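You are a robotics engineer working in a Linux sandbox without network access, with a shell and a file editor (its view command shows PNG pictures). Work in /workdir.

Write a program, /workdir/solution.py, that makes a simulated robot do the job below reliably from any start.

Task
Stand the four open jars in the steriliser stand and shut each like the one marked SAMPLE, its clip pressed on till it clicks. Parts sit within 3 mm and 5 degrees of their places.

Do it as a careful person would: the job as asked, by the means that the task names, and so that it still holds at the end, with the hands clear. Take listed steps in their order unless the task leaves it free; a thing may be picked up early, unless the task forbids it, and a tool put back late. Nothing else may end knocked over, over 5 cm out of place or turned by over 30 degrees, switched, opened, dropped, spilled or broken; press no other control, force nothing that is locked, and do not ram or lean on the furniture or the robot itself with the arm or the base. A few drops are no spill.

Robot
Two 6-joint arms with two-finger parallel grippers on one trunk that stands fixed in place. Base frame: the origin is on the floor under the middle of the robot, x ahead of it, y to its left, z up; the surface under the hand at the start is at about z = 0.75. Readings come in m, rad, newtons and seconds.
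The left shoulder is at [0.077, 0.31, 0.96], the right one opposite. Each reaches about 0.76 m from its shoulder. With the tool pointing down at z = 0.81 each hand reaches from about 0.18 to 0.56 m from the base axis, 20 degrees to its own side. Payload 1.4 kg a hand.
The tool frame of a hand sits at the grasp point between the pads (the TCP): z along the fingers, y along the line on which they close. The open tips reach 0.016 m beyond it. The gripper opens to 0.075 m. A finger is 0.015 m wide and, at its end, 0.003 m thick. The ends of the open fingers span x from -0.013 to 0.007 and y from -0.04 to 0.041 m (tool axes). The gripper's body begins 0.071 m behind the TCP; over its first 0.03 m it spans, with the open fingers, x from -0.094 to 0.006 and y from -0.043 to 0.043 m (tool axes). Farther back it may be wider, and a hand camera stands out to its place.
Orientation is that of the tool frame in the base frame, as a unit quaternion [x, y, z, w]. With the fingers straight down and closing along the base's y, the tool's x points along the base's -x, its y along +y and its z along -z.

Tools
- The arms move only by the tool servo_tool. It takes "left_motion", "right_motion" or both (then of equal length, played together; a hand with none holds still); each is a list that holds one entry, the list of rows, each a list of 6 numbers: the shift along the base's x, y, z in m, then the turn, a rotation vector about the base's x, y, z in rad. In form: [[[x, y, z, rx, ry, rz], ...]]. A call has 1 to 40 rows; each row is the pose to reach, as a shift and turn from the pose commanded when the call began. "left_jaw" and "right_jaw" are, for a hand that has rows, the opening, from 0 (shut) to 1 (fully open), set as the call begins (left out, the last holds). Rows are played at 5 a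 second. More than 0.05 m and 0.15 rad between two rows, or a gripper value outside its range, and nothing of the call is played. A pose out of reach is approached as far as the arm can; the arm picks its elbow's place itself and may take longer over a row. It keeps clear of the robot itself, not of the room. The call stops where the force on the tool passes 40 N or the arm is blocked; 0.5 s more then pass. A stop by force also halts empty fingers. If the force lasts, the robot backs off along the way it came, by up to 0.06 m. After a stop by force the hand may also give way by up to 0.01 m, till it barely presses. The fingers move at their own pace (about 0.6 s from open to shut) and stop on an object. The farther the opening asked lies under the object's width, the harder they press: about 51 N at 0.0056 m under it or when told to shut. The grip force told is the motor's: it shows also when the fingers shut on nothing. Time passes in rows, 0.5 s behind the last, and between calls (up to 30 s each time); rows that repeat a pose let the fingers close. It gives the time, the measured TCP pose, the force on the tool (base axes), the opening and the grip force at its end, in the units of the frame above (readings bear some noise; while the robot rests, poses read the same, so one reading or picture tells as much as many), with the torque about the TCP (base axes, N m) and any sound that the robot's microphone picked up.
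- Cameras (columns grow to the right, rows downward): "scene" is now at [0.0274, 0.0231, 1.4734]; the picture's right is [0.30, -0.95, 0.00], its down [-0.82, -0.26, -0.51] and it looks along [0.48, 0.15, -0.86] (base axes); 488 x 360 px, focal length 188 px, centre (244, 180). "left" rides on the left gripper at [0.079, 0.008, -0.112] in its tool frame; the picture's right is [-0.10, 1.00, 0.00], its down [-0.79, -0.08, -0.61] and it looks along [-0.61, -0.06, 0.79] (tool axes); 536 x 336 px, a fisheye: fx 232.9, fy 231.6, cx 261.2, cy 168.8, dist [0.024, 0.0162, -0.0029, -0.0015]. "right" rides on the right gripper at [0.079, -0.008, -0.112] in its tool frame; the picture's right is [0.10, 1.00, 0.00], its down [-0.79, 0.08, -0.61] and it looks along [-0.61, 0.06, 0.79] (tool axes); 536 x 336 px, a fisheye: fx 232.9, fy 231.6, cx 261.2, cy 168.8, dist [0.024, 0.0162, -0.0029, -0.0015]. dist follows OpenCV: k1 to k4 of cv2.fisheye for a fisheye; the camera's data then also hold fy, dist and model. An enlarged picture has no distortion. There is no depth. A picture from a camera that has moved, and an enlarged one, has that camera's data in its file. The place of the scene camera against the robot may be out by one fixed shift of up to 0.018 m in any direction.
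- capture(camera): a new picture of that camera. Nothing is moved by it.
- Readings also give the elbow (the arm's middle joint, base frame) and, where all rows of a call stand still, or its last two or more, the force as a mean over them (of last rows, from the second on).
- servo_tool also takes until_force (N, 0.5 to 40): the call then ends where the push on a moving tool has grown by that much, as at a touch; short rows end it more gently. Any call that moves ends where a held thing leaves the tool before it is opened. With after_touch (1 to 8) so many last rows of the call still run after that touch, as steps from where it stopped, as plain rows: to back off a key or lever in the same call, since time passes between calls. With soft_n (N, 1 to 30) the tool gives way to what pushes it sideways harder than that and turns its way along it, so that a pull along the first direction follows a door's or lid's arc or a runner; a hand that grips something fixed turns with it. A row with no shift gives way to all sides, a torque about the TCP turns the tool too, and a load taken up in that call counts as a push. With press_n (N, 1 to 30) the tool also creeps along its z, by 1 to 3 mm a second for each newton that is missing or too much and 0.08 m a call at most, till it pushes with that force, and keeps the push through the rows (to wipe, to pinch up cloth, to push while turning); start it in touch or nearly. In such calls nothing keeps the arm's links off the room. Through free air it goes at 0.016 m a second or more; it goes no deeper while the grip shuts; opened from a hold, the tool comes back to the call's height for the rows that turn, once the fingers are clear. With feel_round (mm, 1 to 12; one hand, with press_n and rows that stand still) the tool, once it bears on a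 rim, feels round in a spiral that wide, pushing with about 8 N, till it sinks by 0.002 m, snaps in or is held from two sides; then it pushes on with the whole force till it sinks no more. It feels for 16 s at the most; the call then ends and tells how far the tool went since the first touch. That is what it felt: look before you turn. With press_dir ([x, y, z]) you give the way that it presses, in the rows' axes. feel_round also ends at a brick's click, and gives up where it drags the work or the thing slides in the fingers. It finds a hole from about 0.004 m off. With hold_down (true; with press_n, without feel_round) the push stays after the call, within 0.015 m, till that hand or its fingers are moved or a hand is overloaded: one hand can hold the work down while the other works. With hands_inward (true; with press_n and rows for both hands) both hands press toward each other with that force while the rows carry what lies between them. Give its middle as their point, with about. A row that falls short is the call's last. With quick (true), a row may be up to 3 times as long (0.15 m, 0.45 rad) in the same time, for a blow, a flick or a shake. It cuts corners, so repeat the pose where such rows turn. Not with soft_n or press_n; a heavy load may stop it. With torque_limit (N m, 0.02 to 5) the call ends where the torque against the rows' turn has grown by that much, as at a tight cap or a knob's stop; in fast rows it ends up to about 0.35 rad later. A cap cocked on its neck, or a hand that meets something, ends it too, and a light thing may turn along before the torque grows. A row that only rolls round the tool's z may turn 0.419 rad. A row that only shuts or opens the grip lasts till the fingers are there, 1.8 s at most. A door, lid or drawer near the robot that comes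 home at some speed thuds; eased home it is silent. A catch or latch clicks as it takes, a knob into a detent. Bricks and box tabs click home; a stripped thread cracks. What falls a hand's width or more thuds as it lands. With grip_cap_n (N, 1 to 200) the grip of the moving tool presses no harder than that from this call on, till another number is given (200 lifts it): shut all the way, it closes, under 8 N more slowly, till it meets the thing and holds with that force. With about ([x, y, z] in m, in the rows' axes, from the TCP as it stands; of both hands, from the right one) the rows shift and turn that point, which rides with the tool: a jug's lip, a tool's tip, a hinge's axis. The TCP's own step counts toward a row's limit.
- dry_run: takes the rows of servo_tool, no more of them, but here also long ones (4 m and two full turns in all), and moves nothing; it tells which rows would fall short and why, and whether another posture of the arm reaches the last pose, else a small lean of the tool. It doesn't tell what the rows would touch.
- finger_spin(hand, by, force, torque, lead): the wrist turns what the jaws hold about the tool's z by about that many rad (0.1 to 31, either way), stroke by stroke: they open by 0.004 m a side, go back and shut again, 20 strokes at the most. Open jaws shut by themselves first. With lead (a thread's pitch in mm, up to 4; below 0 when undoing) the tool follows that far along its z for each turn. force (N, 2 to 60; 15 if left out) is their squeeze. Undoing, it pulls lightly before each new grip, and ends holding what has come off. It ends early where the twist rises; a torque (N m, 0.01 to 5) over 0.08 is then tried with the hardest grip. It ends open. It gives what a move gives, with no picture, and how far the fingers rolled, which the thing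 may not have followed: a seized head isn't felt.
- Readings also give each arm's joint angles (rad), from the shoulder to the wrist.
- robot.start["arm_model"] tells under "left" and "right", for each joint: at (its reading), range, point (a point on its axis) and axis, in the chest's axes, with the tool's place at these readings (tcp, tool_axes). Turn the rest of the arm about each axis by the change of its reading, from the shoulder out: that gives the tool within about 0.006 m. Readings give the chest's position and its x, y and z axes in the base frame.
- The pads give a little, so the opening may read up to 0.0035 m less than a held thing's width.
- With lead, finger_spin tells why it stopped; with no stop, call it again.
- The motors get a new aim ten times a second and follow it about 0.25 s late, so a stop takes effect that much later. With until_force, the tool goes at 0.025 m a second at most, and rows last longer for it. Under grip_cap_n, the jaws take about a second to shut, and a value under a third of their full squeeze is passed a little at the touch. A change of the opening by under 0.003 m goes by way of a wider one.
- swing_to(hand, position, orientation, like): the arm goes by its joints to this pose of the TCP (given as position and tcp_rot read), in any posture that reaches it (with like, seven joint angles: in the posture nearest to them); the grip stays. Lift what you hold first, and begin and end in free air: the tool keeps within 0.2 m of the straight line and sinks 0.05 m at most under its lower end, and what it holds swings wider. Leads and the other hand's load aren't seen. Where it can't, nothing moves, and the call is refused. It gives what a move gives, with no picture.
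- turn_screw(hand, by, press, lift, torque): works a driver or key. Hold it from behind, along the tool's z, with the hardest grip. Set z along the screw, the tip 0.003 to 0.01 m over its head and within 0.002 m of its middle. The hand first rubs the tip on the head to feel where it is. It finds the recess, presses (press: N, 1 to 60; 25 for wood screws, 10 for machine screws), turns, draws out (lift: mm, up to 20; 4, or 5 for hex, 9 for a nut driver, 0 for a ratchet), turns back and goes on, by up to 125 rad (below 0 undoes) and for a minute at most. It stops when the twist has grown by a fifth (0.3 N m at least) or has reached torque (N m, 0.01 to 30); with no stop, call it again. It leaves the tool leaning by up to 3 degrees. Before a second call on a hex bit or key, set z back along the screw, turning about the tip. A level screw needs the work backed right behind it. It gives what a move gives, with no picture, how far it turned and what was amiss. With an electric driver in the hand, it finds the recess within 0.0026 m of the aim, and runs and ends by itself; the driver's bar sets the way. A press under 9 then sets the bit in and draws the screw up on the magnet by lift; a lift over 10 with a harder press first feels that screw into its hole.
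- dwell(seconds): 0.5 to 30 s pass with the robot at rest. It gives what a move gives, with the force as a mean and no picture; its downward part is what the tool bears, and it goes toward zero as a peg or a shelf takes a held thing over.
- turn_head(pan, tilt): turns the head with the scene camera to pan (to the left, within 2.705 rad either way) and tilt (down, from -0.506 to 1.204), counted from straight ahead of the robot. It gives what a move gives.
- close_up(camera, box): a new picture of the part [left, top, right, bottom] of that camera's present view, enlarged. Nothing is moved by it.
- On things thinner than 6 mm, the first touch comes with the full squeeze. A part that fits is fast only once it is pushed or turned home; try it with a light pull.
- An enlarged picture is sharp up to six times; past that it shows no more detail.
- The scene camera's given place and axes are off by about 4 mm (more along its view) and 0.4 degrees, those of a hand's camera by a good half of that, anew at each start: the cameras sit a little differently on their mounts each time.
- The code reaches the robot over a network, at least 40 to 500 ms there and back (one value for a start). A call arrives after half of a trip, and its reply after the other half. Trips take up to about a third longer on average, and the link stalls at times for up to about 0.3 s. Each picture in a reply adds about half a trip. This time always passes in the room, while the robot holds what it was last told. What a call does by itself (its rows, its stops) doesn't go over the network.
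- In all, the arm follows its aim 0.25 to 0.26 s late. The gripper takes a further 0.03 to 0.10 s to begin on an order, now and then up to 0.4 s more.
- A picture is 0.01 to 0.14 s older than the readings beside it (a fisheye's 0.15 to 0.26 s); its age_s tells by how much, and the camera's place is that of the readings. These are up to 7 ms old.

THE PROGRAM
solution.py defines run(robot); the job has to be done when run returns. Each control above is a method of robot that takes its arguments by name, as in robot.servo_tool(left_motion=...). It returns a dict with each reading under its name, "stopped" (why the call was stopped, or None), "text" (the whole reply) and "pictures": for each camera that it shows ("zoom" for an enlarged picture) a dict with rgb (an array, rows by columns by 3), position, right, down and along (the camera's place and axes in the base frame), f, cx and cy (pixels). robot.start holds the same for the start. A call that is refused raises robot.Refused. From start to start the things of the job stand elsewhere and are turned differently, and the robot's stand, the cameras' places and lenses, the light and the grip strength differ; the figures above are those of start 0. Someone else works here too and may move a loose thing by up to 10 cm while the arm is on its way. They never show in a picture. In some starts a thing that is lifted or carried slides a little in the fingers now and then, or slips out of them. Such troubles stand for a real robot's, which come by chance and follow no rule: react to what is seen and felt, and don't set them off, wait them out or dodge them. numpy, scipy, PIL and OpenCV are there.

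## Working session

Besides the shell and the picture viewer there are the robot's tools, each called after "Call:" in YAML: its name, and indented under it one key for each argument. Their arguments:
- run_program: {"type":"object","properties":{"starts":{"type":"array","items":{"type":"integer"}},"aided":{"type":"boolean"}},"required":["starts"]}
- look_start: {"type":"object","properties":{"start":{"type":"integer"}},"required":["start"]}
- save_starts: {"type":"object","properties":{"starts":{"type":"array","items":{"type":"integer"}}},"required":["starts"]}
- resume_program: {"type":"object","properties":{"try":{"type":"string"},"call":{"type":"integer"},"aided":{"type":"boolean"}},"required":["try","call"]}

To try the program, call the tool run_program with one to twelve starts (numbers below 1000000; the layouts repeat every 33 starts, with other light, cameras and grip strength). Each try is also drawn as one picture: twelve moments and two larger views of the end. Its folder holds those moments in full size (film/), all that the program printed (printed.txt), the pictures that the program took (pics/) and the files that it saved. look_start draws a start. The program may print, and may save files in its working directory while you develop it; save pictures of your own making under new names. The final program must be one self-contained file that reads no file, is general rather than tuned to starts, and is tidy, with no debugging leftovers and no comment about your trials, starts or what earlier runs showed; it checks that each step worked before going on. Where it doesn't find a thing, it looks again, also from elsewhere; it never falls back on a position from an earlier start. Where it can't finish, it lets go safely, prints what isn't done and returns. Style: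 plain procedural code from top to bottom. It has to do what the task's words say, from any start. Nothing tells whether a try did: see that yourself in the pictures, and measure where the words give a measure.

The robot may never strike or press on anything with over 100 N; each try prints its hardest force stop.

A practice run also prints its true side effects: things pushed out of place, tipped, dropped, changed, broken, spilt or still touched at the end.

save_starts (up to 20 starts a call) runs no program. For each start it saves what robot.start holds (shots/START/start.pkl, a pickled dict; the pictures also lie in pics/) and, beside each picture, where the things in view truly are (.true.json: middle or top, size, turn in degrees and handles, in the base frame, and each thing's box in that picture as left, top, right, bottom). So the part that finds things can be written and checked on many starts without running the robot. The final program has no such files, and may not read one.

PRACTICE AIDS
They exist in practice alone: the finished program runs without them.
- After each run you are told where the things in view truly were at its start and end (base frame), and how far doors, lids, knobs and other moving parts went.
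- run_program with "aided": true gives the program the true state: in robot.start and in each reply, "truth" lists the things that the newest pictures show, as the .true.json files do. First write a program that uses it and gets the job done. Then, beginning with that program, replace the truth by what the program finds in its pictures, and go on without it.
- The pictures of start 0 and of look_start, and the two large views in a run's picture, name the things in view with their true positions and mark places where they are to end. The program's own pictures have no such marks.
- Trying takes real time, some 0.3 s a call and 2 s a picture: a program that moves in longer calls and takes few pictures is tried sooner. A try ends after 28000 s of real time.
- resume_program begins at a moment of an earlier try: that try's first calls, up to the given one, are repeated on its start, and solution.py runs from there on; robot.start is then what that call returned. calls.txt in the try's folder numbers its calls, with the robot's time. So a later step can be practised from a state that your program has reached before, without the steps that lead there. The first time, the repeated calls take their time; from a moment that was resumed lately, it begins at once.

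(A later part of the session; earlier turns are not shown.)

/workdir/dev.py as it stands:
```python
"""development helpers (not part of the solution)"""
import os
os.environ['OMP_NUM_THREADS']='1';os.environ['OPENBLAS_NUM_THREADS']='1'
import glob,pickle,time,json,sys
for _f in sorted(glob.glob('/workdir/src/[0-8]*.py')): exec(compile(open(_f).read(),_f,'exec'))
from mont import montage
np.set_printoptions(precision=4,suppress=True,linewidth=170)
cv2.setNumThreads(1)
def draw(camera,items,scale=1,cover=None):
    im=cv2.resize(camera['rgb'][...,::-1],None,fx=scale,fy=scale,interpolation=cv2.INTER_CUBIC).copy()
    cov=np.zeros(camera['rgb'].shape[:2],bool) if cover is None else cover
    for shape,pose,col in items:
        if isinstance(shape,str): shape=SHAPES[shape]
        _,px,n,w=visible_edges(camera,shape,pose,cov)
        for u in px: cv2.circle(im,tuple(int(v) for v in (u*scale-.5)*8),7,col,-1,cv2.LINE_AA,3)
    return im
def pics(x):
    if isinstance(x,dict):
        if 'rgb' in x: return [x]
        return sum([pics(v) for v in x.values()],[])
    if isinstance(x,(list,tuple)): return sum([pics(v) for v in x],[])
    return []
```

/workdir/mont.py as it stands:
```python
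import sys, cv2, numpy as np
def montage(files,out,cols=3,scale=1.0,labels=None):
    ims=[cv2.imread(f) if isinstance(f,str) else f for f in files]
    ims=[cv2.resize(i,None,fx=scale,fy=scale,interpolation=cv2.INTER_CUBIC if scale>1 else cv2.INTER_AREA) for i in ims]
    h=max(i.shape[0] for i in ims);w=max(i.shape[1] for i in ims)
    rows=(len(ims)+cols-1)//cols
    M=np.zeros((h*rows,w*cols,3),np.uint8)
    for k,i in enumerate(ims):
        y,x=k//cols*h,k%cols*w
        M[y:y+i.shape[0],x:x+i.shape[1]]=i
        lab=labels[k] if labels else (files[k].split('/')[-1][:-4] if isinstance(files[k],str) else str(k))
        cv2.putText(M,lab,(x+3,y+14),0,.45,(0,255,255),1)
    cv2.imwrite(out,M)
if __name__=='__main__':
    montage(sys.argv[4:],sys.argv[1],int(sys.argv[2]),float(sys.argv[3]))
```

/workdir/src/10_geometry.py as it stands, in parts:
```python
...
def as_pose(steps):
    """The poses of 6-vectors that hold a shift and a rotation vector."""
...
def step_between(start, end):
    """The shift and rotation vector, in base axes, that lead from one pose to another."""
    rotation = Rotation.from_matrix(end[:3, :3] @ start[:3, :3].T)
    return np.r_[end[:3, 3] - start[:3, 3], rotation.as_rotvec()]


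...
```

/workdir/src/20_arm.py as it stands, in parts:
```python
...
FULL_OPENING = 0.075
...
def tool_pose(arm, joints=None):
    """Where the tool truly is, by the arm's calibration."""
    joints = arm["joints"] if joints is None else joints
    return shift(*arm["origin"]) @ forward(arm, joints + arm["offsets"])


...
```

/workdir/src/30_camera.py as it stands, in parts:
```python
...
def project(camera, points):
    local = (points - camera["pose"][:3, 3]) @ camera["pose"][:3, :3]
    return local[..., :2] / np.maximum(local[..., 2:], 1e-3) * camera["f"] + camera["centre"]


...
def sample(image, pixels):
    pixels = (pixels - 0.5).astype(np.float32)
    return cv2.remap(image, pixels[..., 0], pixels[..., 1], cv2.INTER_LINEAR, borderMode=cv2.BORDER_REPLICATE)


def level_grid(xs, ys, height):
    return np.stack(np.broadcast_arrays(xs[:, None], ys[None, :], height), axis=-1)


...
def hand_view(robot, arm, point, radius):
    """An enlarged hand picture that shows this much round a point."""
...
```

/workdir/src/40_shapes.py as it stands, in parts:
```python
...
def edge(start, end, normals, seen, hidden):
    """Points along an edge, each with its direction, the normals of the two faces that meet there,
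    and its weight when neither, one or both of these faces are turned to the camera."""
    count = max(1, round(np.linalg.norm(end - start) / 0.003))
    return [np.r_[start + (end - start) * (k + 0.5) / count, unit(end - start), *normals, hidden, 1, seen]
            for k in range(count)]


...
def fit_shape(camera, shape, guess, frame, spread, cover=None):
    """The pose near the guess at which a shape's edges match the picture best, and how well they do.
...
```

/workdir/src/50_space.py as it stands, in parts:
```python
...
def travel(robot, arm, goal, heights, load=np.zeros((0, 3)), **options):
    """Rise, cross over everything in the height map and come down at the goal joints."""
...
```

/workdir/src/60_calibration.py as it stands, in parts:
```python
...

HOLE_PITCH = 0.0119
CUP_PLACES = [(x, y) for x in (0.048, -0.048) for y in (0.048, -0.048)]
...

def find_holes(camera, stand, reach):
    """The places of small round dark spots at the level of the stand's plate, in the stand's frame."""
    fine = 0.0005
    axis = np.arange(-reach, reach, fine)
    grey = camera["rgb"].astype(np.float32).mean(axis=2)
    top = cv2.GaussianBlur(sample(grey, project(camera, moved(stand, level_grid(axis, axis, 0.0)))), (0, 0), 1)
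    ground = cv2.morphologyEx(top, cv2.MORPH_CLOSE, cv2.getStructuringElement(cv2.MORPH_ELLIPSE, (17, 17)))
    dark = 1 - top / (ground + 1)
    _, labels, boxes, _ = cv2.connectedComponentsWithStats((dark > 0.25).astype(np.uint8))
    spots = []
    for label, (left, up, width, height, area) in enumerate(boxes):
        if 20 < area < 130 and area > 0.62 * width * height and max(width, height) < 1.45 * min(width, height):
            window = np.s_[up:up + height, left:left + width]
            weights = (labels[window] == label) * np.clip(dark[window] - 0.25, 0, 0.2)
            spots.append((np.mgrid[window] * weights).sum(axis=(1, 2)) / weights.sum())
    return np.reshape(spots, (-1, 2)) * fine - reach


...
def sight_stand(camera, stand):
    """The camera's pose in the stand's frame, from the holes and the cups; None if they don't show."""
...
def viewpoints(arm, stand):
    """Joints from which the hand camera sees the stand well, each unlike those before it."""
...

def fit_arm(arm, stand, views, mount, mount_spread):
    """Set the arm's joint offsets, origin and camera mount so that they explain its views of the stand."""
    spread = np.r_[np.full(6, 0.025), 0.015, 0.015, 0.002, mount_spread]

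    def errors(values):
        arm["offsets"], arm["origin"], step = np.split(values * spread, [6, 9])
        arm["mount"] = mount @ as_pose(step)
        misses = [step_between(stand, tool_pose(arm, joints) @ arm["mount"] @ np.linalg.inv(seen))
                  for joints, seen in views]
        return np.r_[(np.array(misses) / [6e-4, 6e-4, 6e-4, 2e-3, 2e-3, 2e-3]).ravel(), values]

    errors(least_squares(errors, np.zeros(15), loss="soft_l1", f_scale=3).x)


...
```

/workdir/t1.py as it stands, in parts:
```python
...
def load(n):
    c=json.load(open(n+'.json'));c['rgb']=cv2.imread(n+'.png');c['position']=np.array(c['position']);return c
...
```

View /workdir/pics/m.png

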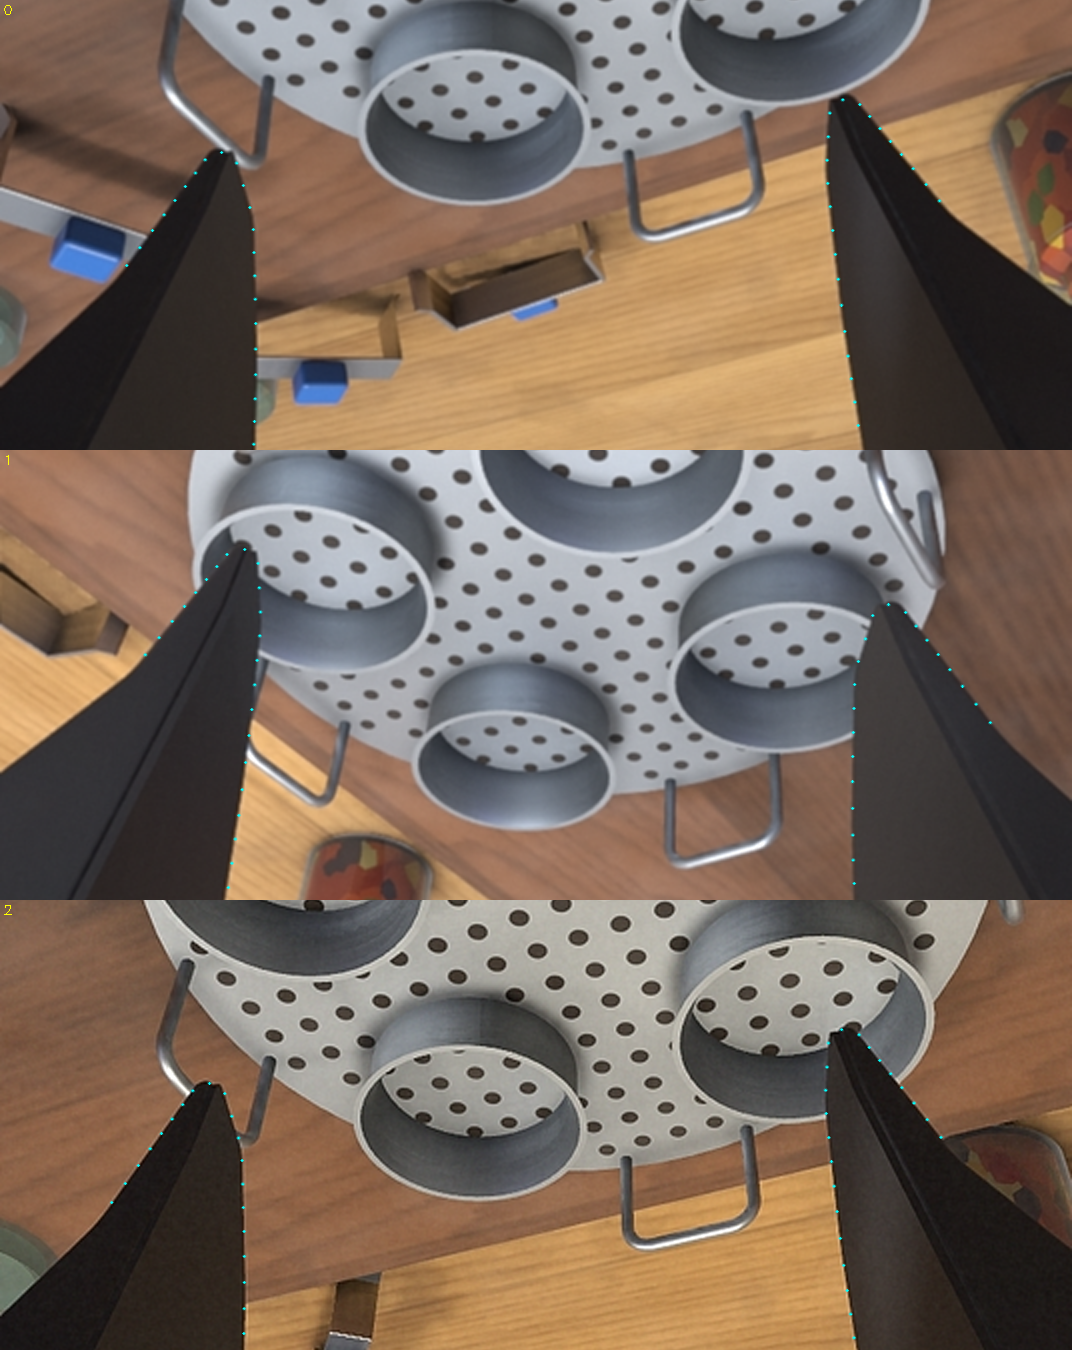

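```bash
cd /workdir; python3 - <<'E'
s=open('src/60_calibration.py').read()
s=s.replace('HOLE_PITCH = 0.0119','HOLE_PITCH = 0.01194')
a=s.index('def fit_arm')
s=s[:a]+'''def fit_arm(arm, stand, views, mount):
    """Set the arm's joint offsets, origin and camera mount so that they explain its views of the stand."""
    spread = np.array([8, 5, 5, 35, 35, 35, 18, 15, 3, 0.4, 0.4, 0.4, 4, 4, 4]) / 1000

    def errors(values):
        arm["offsets"], arm["origin"], step = np.split(values * spread, [6, 9])
        arm["mount"] = as_pose(step) @ mount
        misses = [step_between(stand, tool_pose(arm, joints) @ arm["mount"] @ np.linalg.inv(seen))
                  for joints, seen in views]
        return np.r_[(np.array(misses) / [6e-4, 6e-4, 8e-4, 2e-3, 2e-3, 2e-3]).ravel(), values]

    errors(least_squares(errors, np.zeros(15), loss="soft_l1", f_scale=3).x)


def mount_by_fingertips(robot, arm):
    """The hand camera's pose in the tool frame, from where it sees the open fingers; None if it doesn't."""
    camera = dict(hand_view(robot, arm, tool_pose(arm)[:3, 3], 0.058), pose=arm["mount"])
    outline = FINGERTIP_OUTLINE + [0, arm["opening"] / 2, 0]
    shape = np.array([row for mirror in ([1, 1, 1], [1, -1, 1]) for start, end in zip(outline, outline[1:])
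                      for row in edge(start * mirror, end * mirror, np.zeros((2, 3)), 1, 1)])
    fingers, support = fit_shape(camera, shape, np.eye(4), np.eye(4), [0.003, 0.003, 0.004, 0, 0, 0])
    return np.linalg.inv(fingers) @ arm["mount"] if support > 0.65 else None


def calibrate(robot, arm, stand, heights):
    """Find where the arm truly stands against its readings; False if it cannot see enough for that."""
    mount, views = None, []
    for joints in viewpoints(arm, stand):
        travel(robot, arm, joints, heights, opening=FULL_OPENING)
        if mount is None:
            mount = mount_by_fingertips(robot, arm)
        seen = sight_stand(hand_view(robot, arm, stand[:3, 3], 0.125), stand)
        if seen is not None:
            views.append((arm["joints"], seen))
        if views and mount is not None:
            fit_arm(arm, stand, views, mount)
            if len(views) >= 5:
                break
    return mount is not None and len(views) >= 3


'''
s=s.replace('''

def find_holes''','''FINGERTIP_OUTLINE = np.array([(6, 7.5, -10), (6, 5.8, 0), (6, 3, 15), (6, 0, 15), (-4.5, 0, 15), (-13, 0, 6),
                              (-19, 0, -2), (-25.5, 0, -12)]) / 1000


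def find_holes''',1)
open('src/60_calibration.py','w').write(s)
E
cat > t16.py <<'E'
from dev import *
S=(0,2,4,6,8,10,13,16,19,22,23,29);ims=[];out={}
for s in S:
    L=pickle.load(open(f'runs/012_start{s}/log.pkl','rb'));stand=L['cal'][0][5]
    seen=sight_stand(L['standview'],stand);pose=stand@seen
    print(s,step_between(L['scene']['pose'],pose)*1e3)
    out[s]=dict(scene=dict(L['scene'],pose=pose),tiles=[dict(t,pose=pose) for t in L['tiles']],stand=stand,truth=L['truth'])
    G=level_grid(np.arange(.8,.15,-.001),np.arange(.62,-.48,-.001),.77);best=np.zeros(G.shape[:2]);o=np.zeros(G.shape,np.uint8)
    for t in out[s]['tiles']:
        u=project(t,G);m=np.minimum(u,np.array(t['rgb'].shape[1::-1])-u).min(-1);k=m>best;o[k]=sample(t['rgb'],u)[k];best[k]=m[k]
    ims.append(o[...,::-1].copy())
pickle.dump(out,open('pics/surveys.pkl','wb'))
montage([ims[k] for k in (0,3,4,5,6,7,9,10)],'pics/m.png',2,.8,[str(S[k]) for k in (0,3,4,5,6,7,9,10)])
E
timeout 550 python3 t16.py
```

```text
0 [-6.2175  2.2943 -3.7678 -1.3246  5.2638  1.0807]
2 [ 2.6575  2.7779 -7.6204  1.3705 -2.163  -0.117 ]
4 [-4.1357 -7.0008 -5.367  -6.7087  5.1537  2.1193]
6 [-5.2497  0.2023 -5.3888  4.3556  0.6452 -2.3494]
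8 [-10.0422  -0.7229   1.9646  -9.1826  -0.1638   5.0022]
10 [-7.5943 -5.7002 -3.9692  0.0348 -3.5564  8.0137]
13 [ 4.1629 -0.685  -8.7442  4.1436  0.3186  8.0244]
16 [  3.5513   0.0565 -13.1611   1.677   -3.2065  12.9203]
19 [-3.1301  2.2908  1.2144  4.6955  2.0391  2.4076]
22 [-6.7098  1.3053 -1.3407 -7.9814  8.5175 -0.461 ]
23 [-0.9233  4.6159 -2.8224  2.4256  5.9945 -3.498 ]
29 [-9.6174  3.6754  1.7885  3.6781  1.0352  9.255 ]
```

View /workdir/pics/m.png

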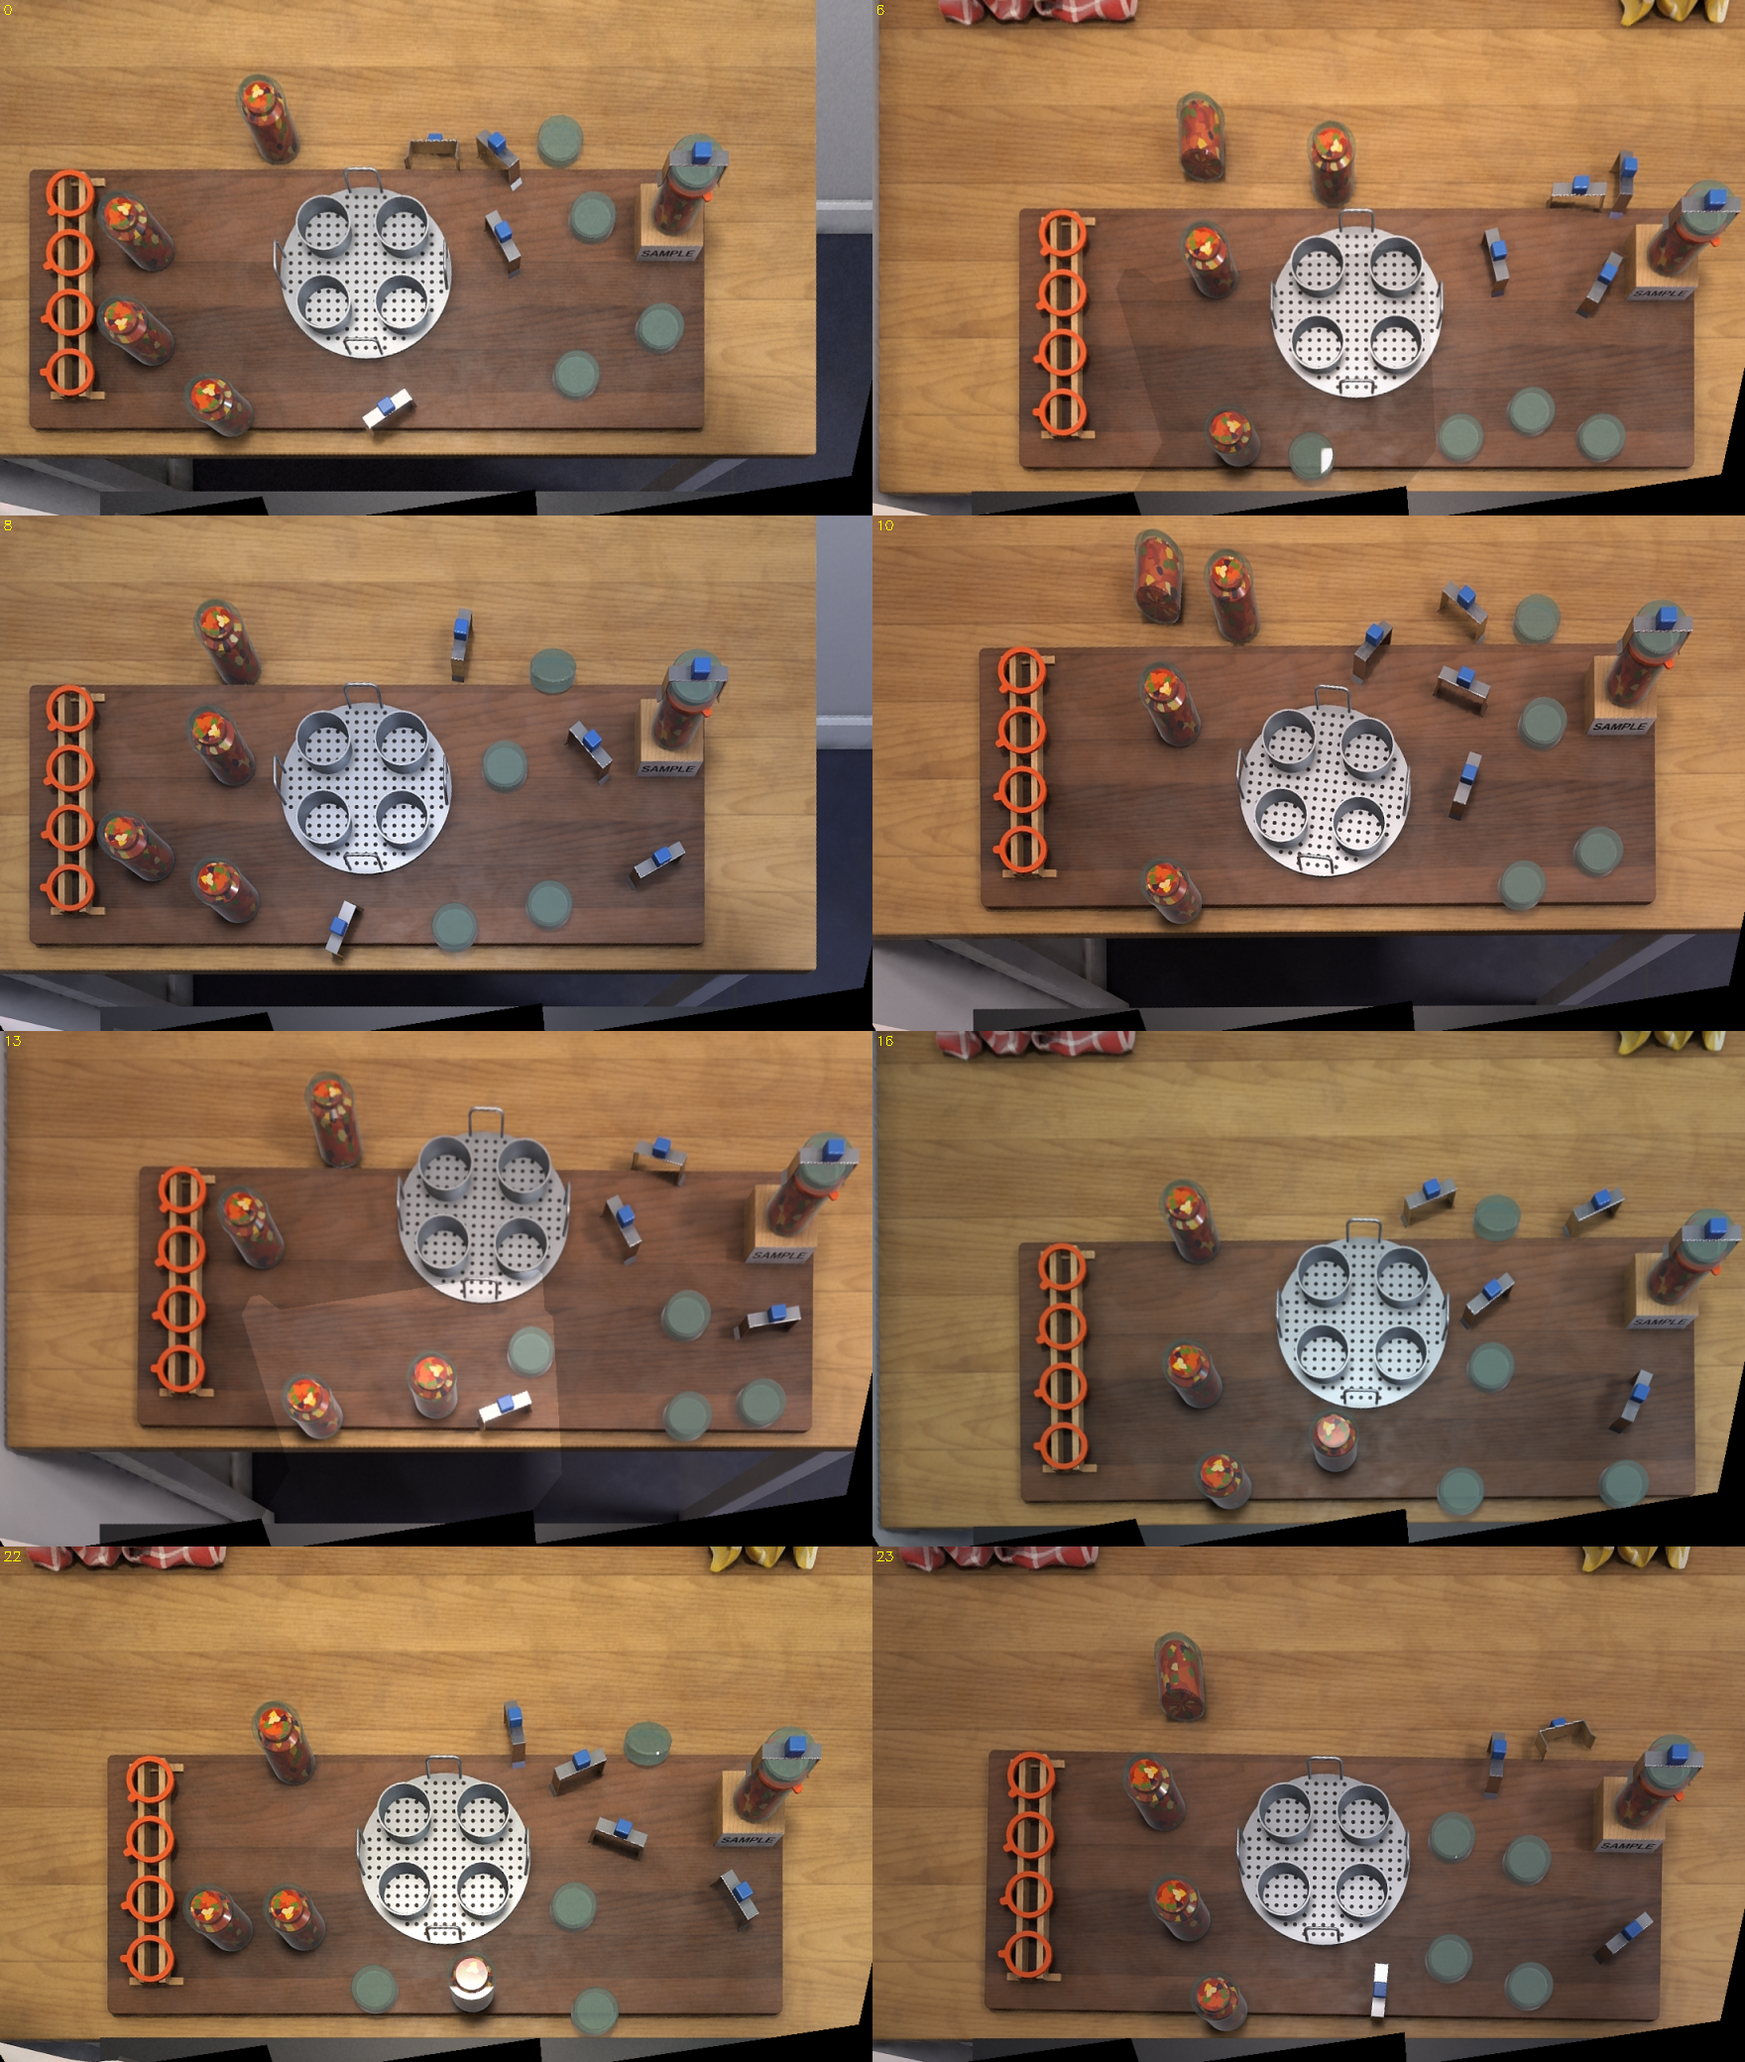

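```bash
cd /workdir; cat > src/65_survey.py <<'E'
# ---------------------------------------------------------------- finding things with the scene camera

SURVEY_FOCAL = 800


def stitched(tiles):
    """One camera from enlarged pictures that share a pose and a focal length."""
    size = np.array(tiles[0]["rgb"].shape[1::-1])
    centres = np.array([tile["centre"] / tile["f"] * SURVEY_FOCAL for tile in tiles])
    centre = centres.max(axis=0)
    width, height = np.ceil(centre - centres.min(axis=0) + size).astype(int)
    pixels = np.dstack(np.meshgrid(np.arange(width), np.arange(height))) + 0.5
    total, weights = np.zeros((height, width, 3)), np.zeros((height, width, 1))
    for tile in tiles:
        inside = (pixels - centre) / SURVEY_FOCAL * tile["f"] + tile["centre"]
        weight = np.maximum(np.minimum(inside, size - inside).min(axis=2, keepdims=True), 1e-3)
        total += sample(tile["rgb"], inside) * weight
        weights += weight
    return {"pose": tiles[0]["pose"], "f": SURVEY_FOCAL, "centre": centre, "rgb": (total / weights).astype(np.float32)}


E
cat > t17.py <<'E'
from dev import *
np.set_printoptions(precision=2,suppress=True,linewidth=170)
O=pickle.load(open('pics/surveys.pkl','rb'));rng=np.random.default_rng(0)
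def disc(p,r0,r1,z):
    a=rng.uniform(0,6.3,300);r=rng.uniform(r0,r1,300);return np.c_[p[0]+r*np.cos(a),p[1]+r*np.sin(a),np.full(300,z)][None]
for s,o in O.items():
    c=stitched(o['tiles']);o['view']=c;lg=np.log(cv2.GaussianBlur(c['rgb'],(0,0),.8)+12);uv=np.dstack([lg[...,0]-lg[...,1],lg[...,1]-lg[...,2]])
    px=project(c,disc(o['stand'][:3,3],0,.09,.775));col=sample(c['rgb'],px)[0];ok=(col.max(1)<240)&(col.min(1)>60)
    white=np.median(sample(uv,px)[0][ok],0);uv=uv-white;R={}
    tr=o['truth']['things'] if isinstance(o['truth'],dict) else o['truth']
    for t in tr:
        p=t['centre'];n=t['name'].split()[-1];z=t['foot_top_z'][1]
        if n=='clip' and t['tilt']>30: continue
        P={'lid':disc(p,0,.02,z),'ring':disc(p,.024,.027,z),'jar':disc(p,0,.02,p[2]),'clip':disc(p,0,.004,z),'stand':disc(p,.115,.13,.762)}[n]
        R.setdefault(n,[]).append(np.median(sample(uv,project(c,P))[0],0))
    R['table']=[np.median(sample(uv,project(c,disc([.72,0],0,.03,.75)))[0],0)]
    print(s,'w',white,*[f"{k} {np.min(v,0)}{np.max(v,0) if len(v)>1 else ''}" for k,v in R.items()])
pickle.dump(O,open('pics/surveys.pkl','wb'))
E
timeout 550 python3 t17.py
```

```text
0 w [ 0.01 -0.  ] stand [0.23 0.14] jar [0.27 0.14][0.51 0.26] ring [0.8  0.56][0.81 0.6 ] lid [-0.14  0.07][-0.1   0.11] clip [-0.45 -0.44][-0.17 -0.27] table [0.25 0.4 ]
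2 w [0.01 0.04] stand [0.26 0.22] jar [0.42 0.19][0.53 0.36] ring [0.54 0.63][0.57 0.67] lid [-0.12  0.12][-0.11  0.13] clip [-0.45 -0.39][-0.2 -0.2] table [0.15 0.46]
4 w [-0.01  0.  ] stand [0.25 0.16] jar [0.19 0.18][0.54 0.24] ring [0.76 0.49][0.79 0.57] lid [-0.13  0.05][-0.1   0.11] clip [-0.47 -0.47][-0.36 -0.43] table [0.27 0.41]
6 w [0.04 0.01] stand [0.24 0.15] jar [0.27 0.27][0.61 0.34] ring [0.75 0.51][0.77 0.54] lid [-0.13  0.08][-0.11  0.1 ] clip [-0.48 -0.45][-0.27 -0.37] table [0.26 0.43]
8 w [-0.03 -0.08] stand [0.25 0.15] jar [0.33 0.12][0.53 0.23] ring [0.82 0.55][0.83 0.6 ] lid [-0.13  0.07][-0.09  0.11] clip [-0.47 -0.45][-0.31 -0.39] table [0.26 0.4 ]
10 w [ 0.04 -0.01] stand [0.25 0.16] jar [0.31 0.15][0.53 0.33] ring [0.73 0.48][0.77 0.53] lid [-0.12  0.07][-0.1   0.11] clip [-0.47 -0.46][-0.45 -0.45] table [0.28 0.41]
13 w [ 0.04 -0.  ] stand [0.27 0.22] jar [0.21 0.16][0.39 0.33] ring [0.81 0.53][0.83 0.6 ] lid [-0.13  0.07][-0.12  0.07] clip [-0.45 -0.46][-0.18 -0.27] table [0.26 0.39]
16 w [-0.07 -0.03] stand [0.25 0.17] jar [0.3  0.13][0.55 0.4 ] ring [0.69 0.43][0.75 0.53] lid [-0.12  0.06][-0.1  0.1] clip [-0.47 -0.47][-0.43 -0.45] table [0.26 0.43]
19 w [ 0.   -0.05] stand [0.26 0.17] jar [0.27 0.17][0.47 0.22] ring [0.83 0.56][0.85 0.61] lid [-0.12  0.07][-0.09  0.11] clip [-0.47 -0.46][-0.41 -0.44] table [0.28 0.43]
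22 w [0.01 0.03] stand [0.25 0.16] jar [-0.    0.02][0.52 0.2 ] ring [0.81 0.55][0.82 0.61] lid [-0.14  0.08][-0.1   0.12] clip [-0.49 -0.45][-0.44 -0.44] table [0.25 0.44]
23 w [ 0.01 -0.03] stand [0.25 0.16] jar [0.27 0.19][0.57 0.39] ring [0.83 0.54][0.85 0.61] lid [-0.13  0.06][-0.12  0.08] clip [-0.48 -0.47][-0.4  -0.46] table [0.26 0.42]
29 w [-0.   -0.06] stand [0.26 0.17] jar [0.42 0.21][0.5  0.26] ring [0.83 0.55][0.85 0.6 ] lid [-0.12  0.07][-0.09  0.11] clip [-0.44 -0.45][-0.21 -0.31] table [0.28 0.43]
```

```bash
cd /workdir; cat > t18.py <<'E'
from dev import *
a=pics(pickle.load(open('runs/010_start3/e2.pkl','rb')));b=pics(pickle.load(open('runs/010_start36/e2.pkl','rb')))
def crop(p,box,s):
    im=p['rgb'][box[1]:box[3],box[0]:box[2],::-1].astype(np.float32);im=(im-np.percentile(im,1))/(np.percentile(im,99.5)-np.percentile(im,1))
    return cv2.resize((im.clip(0,1)**.8*255).astype(np.uint8),None,fx=s,fy=s,interpolation=cv2.INTER_CUBIC)[::-1,::-1].copy()
montage([crop(a[2],(60,50,470,350),1.9),crop(a[1],(70,0,480,320),1.9),crop(a[0],(140,0,536,300),1.9),crop(a[3],(60,50,470,360),1.9)],'pics/m.png',2,1)
E
python3 t18.py
```

```text
(no output)
```

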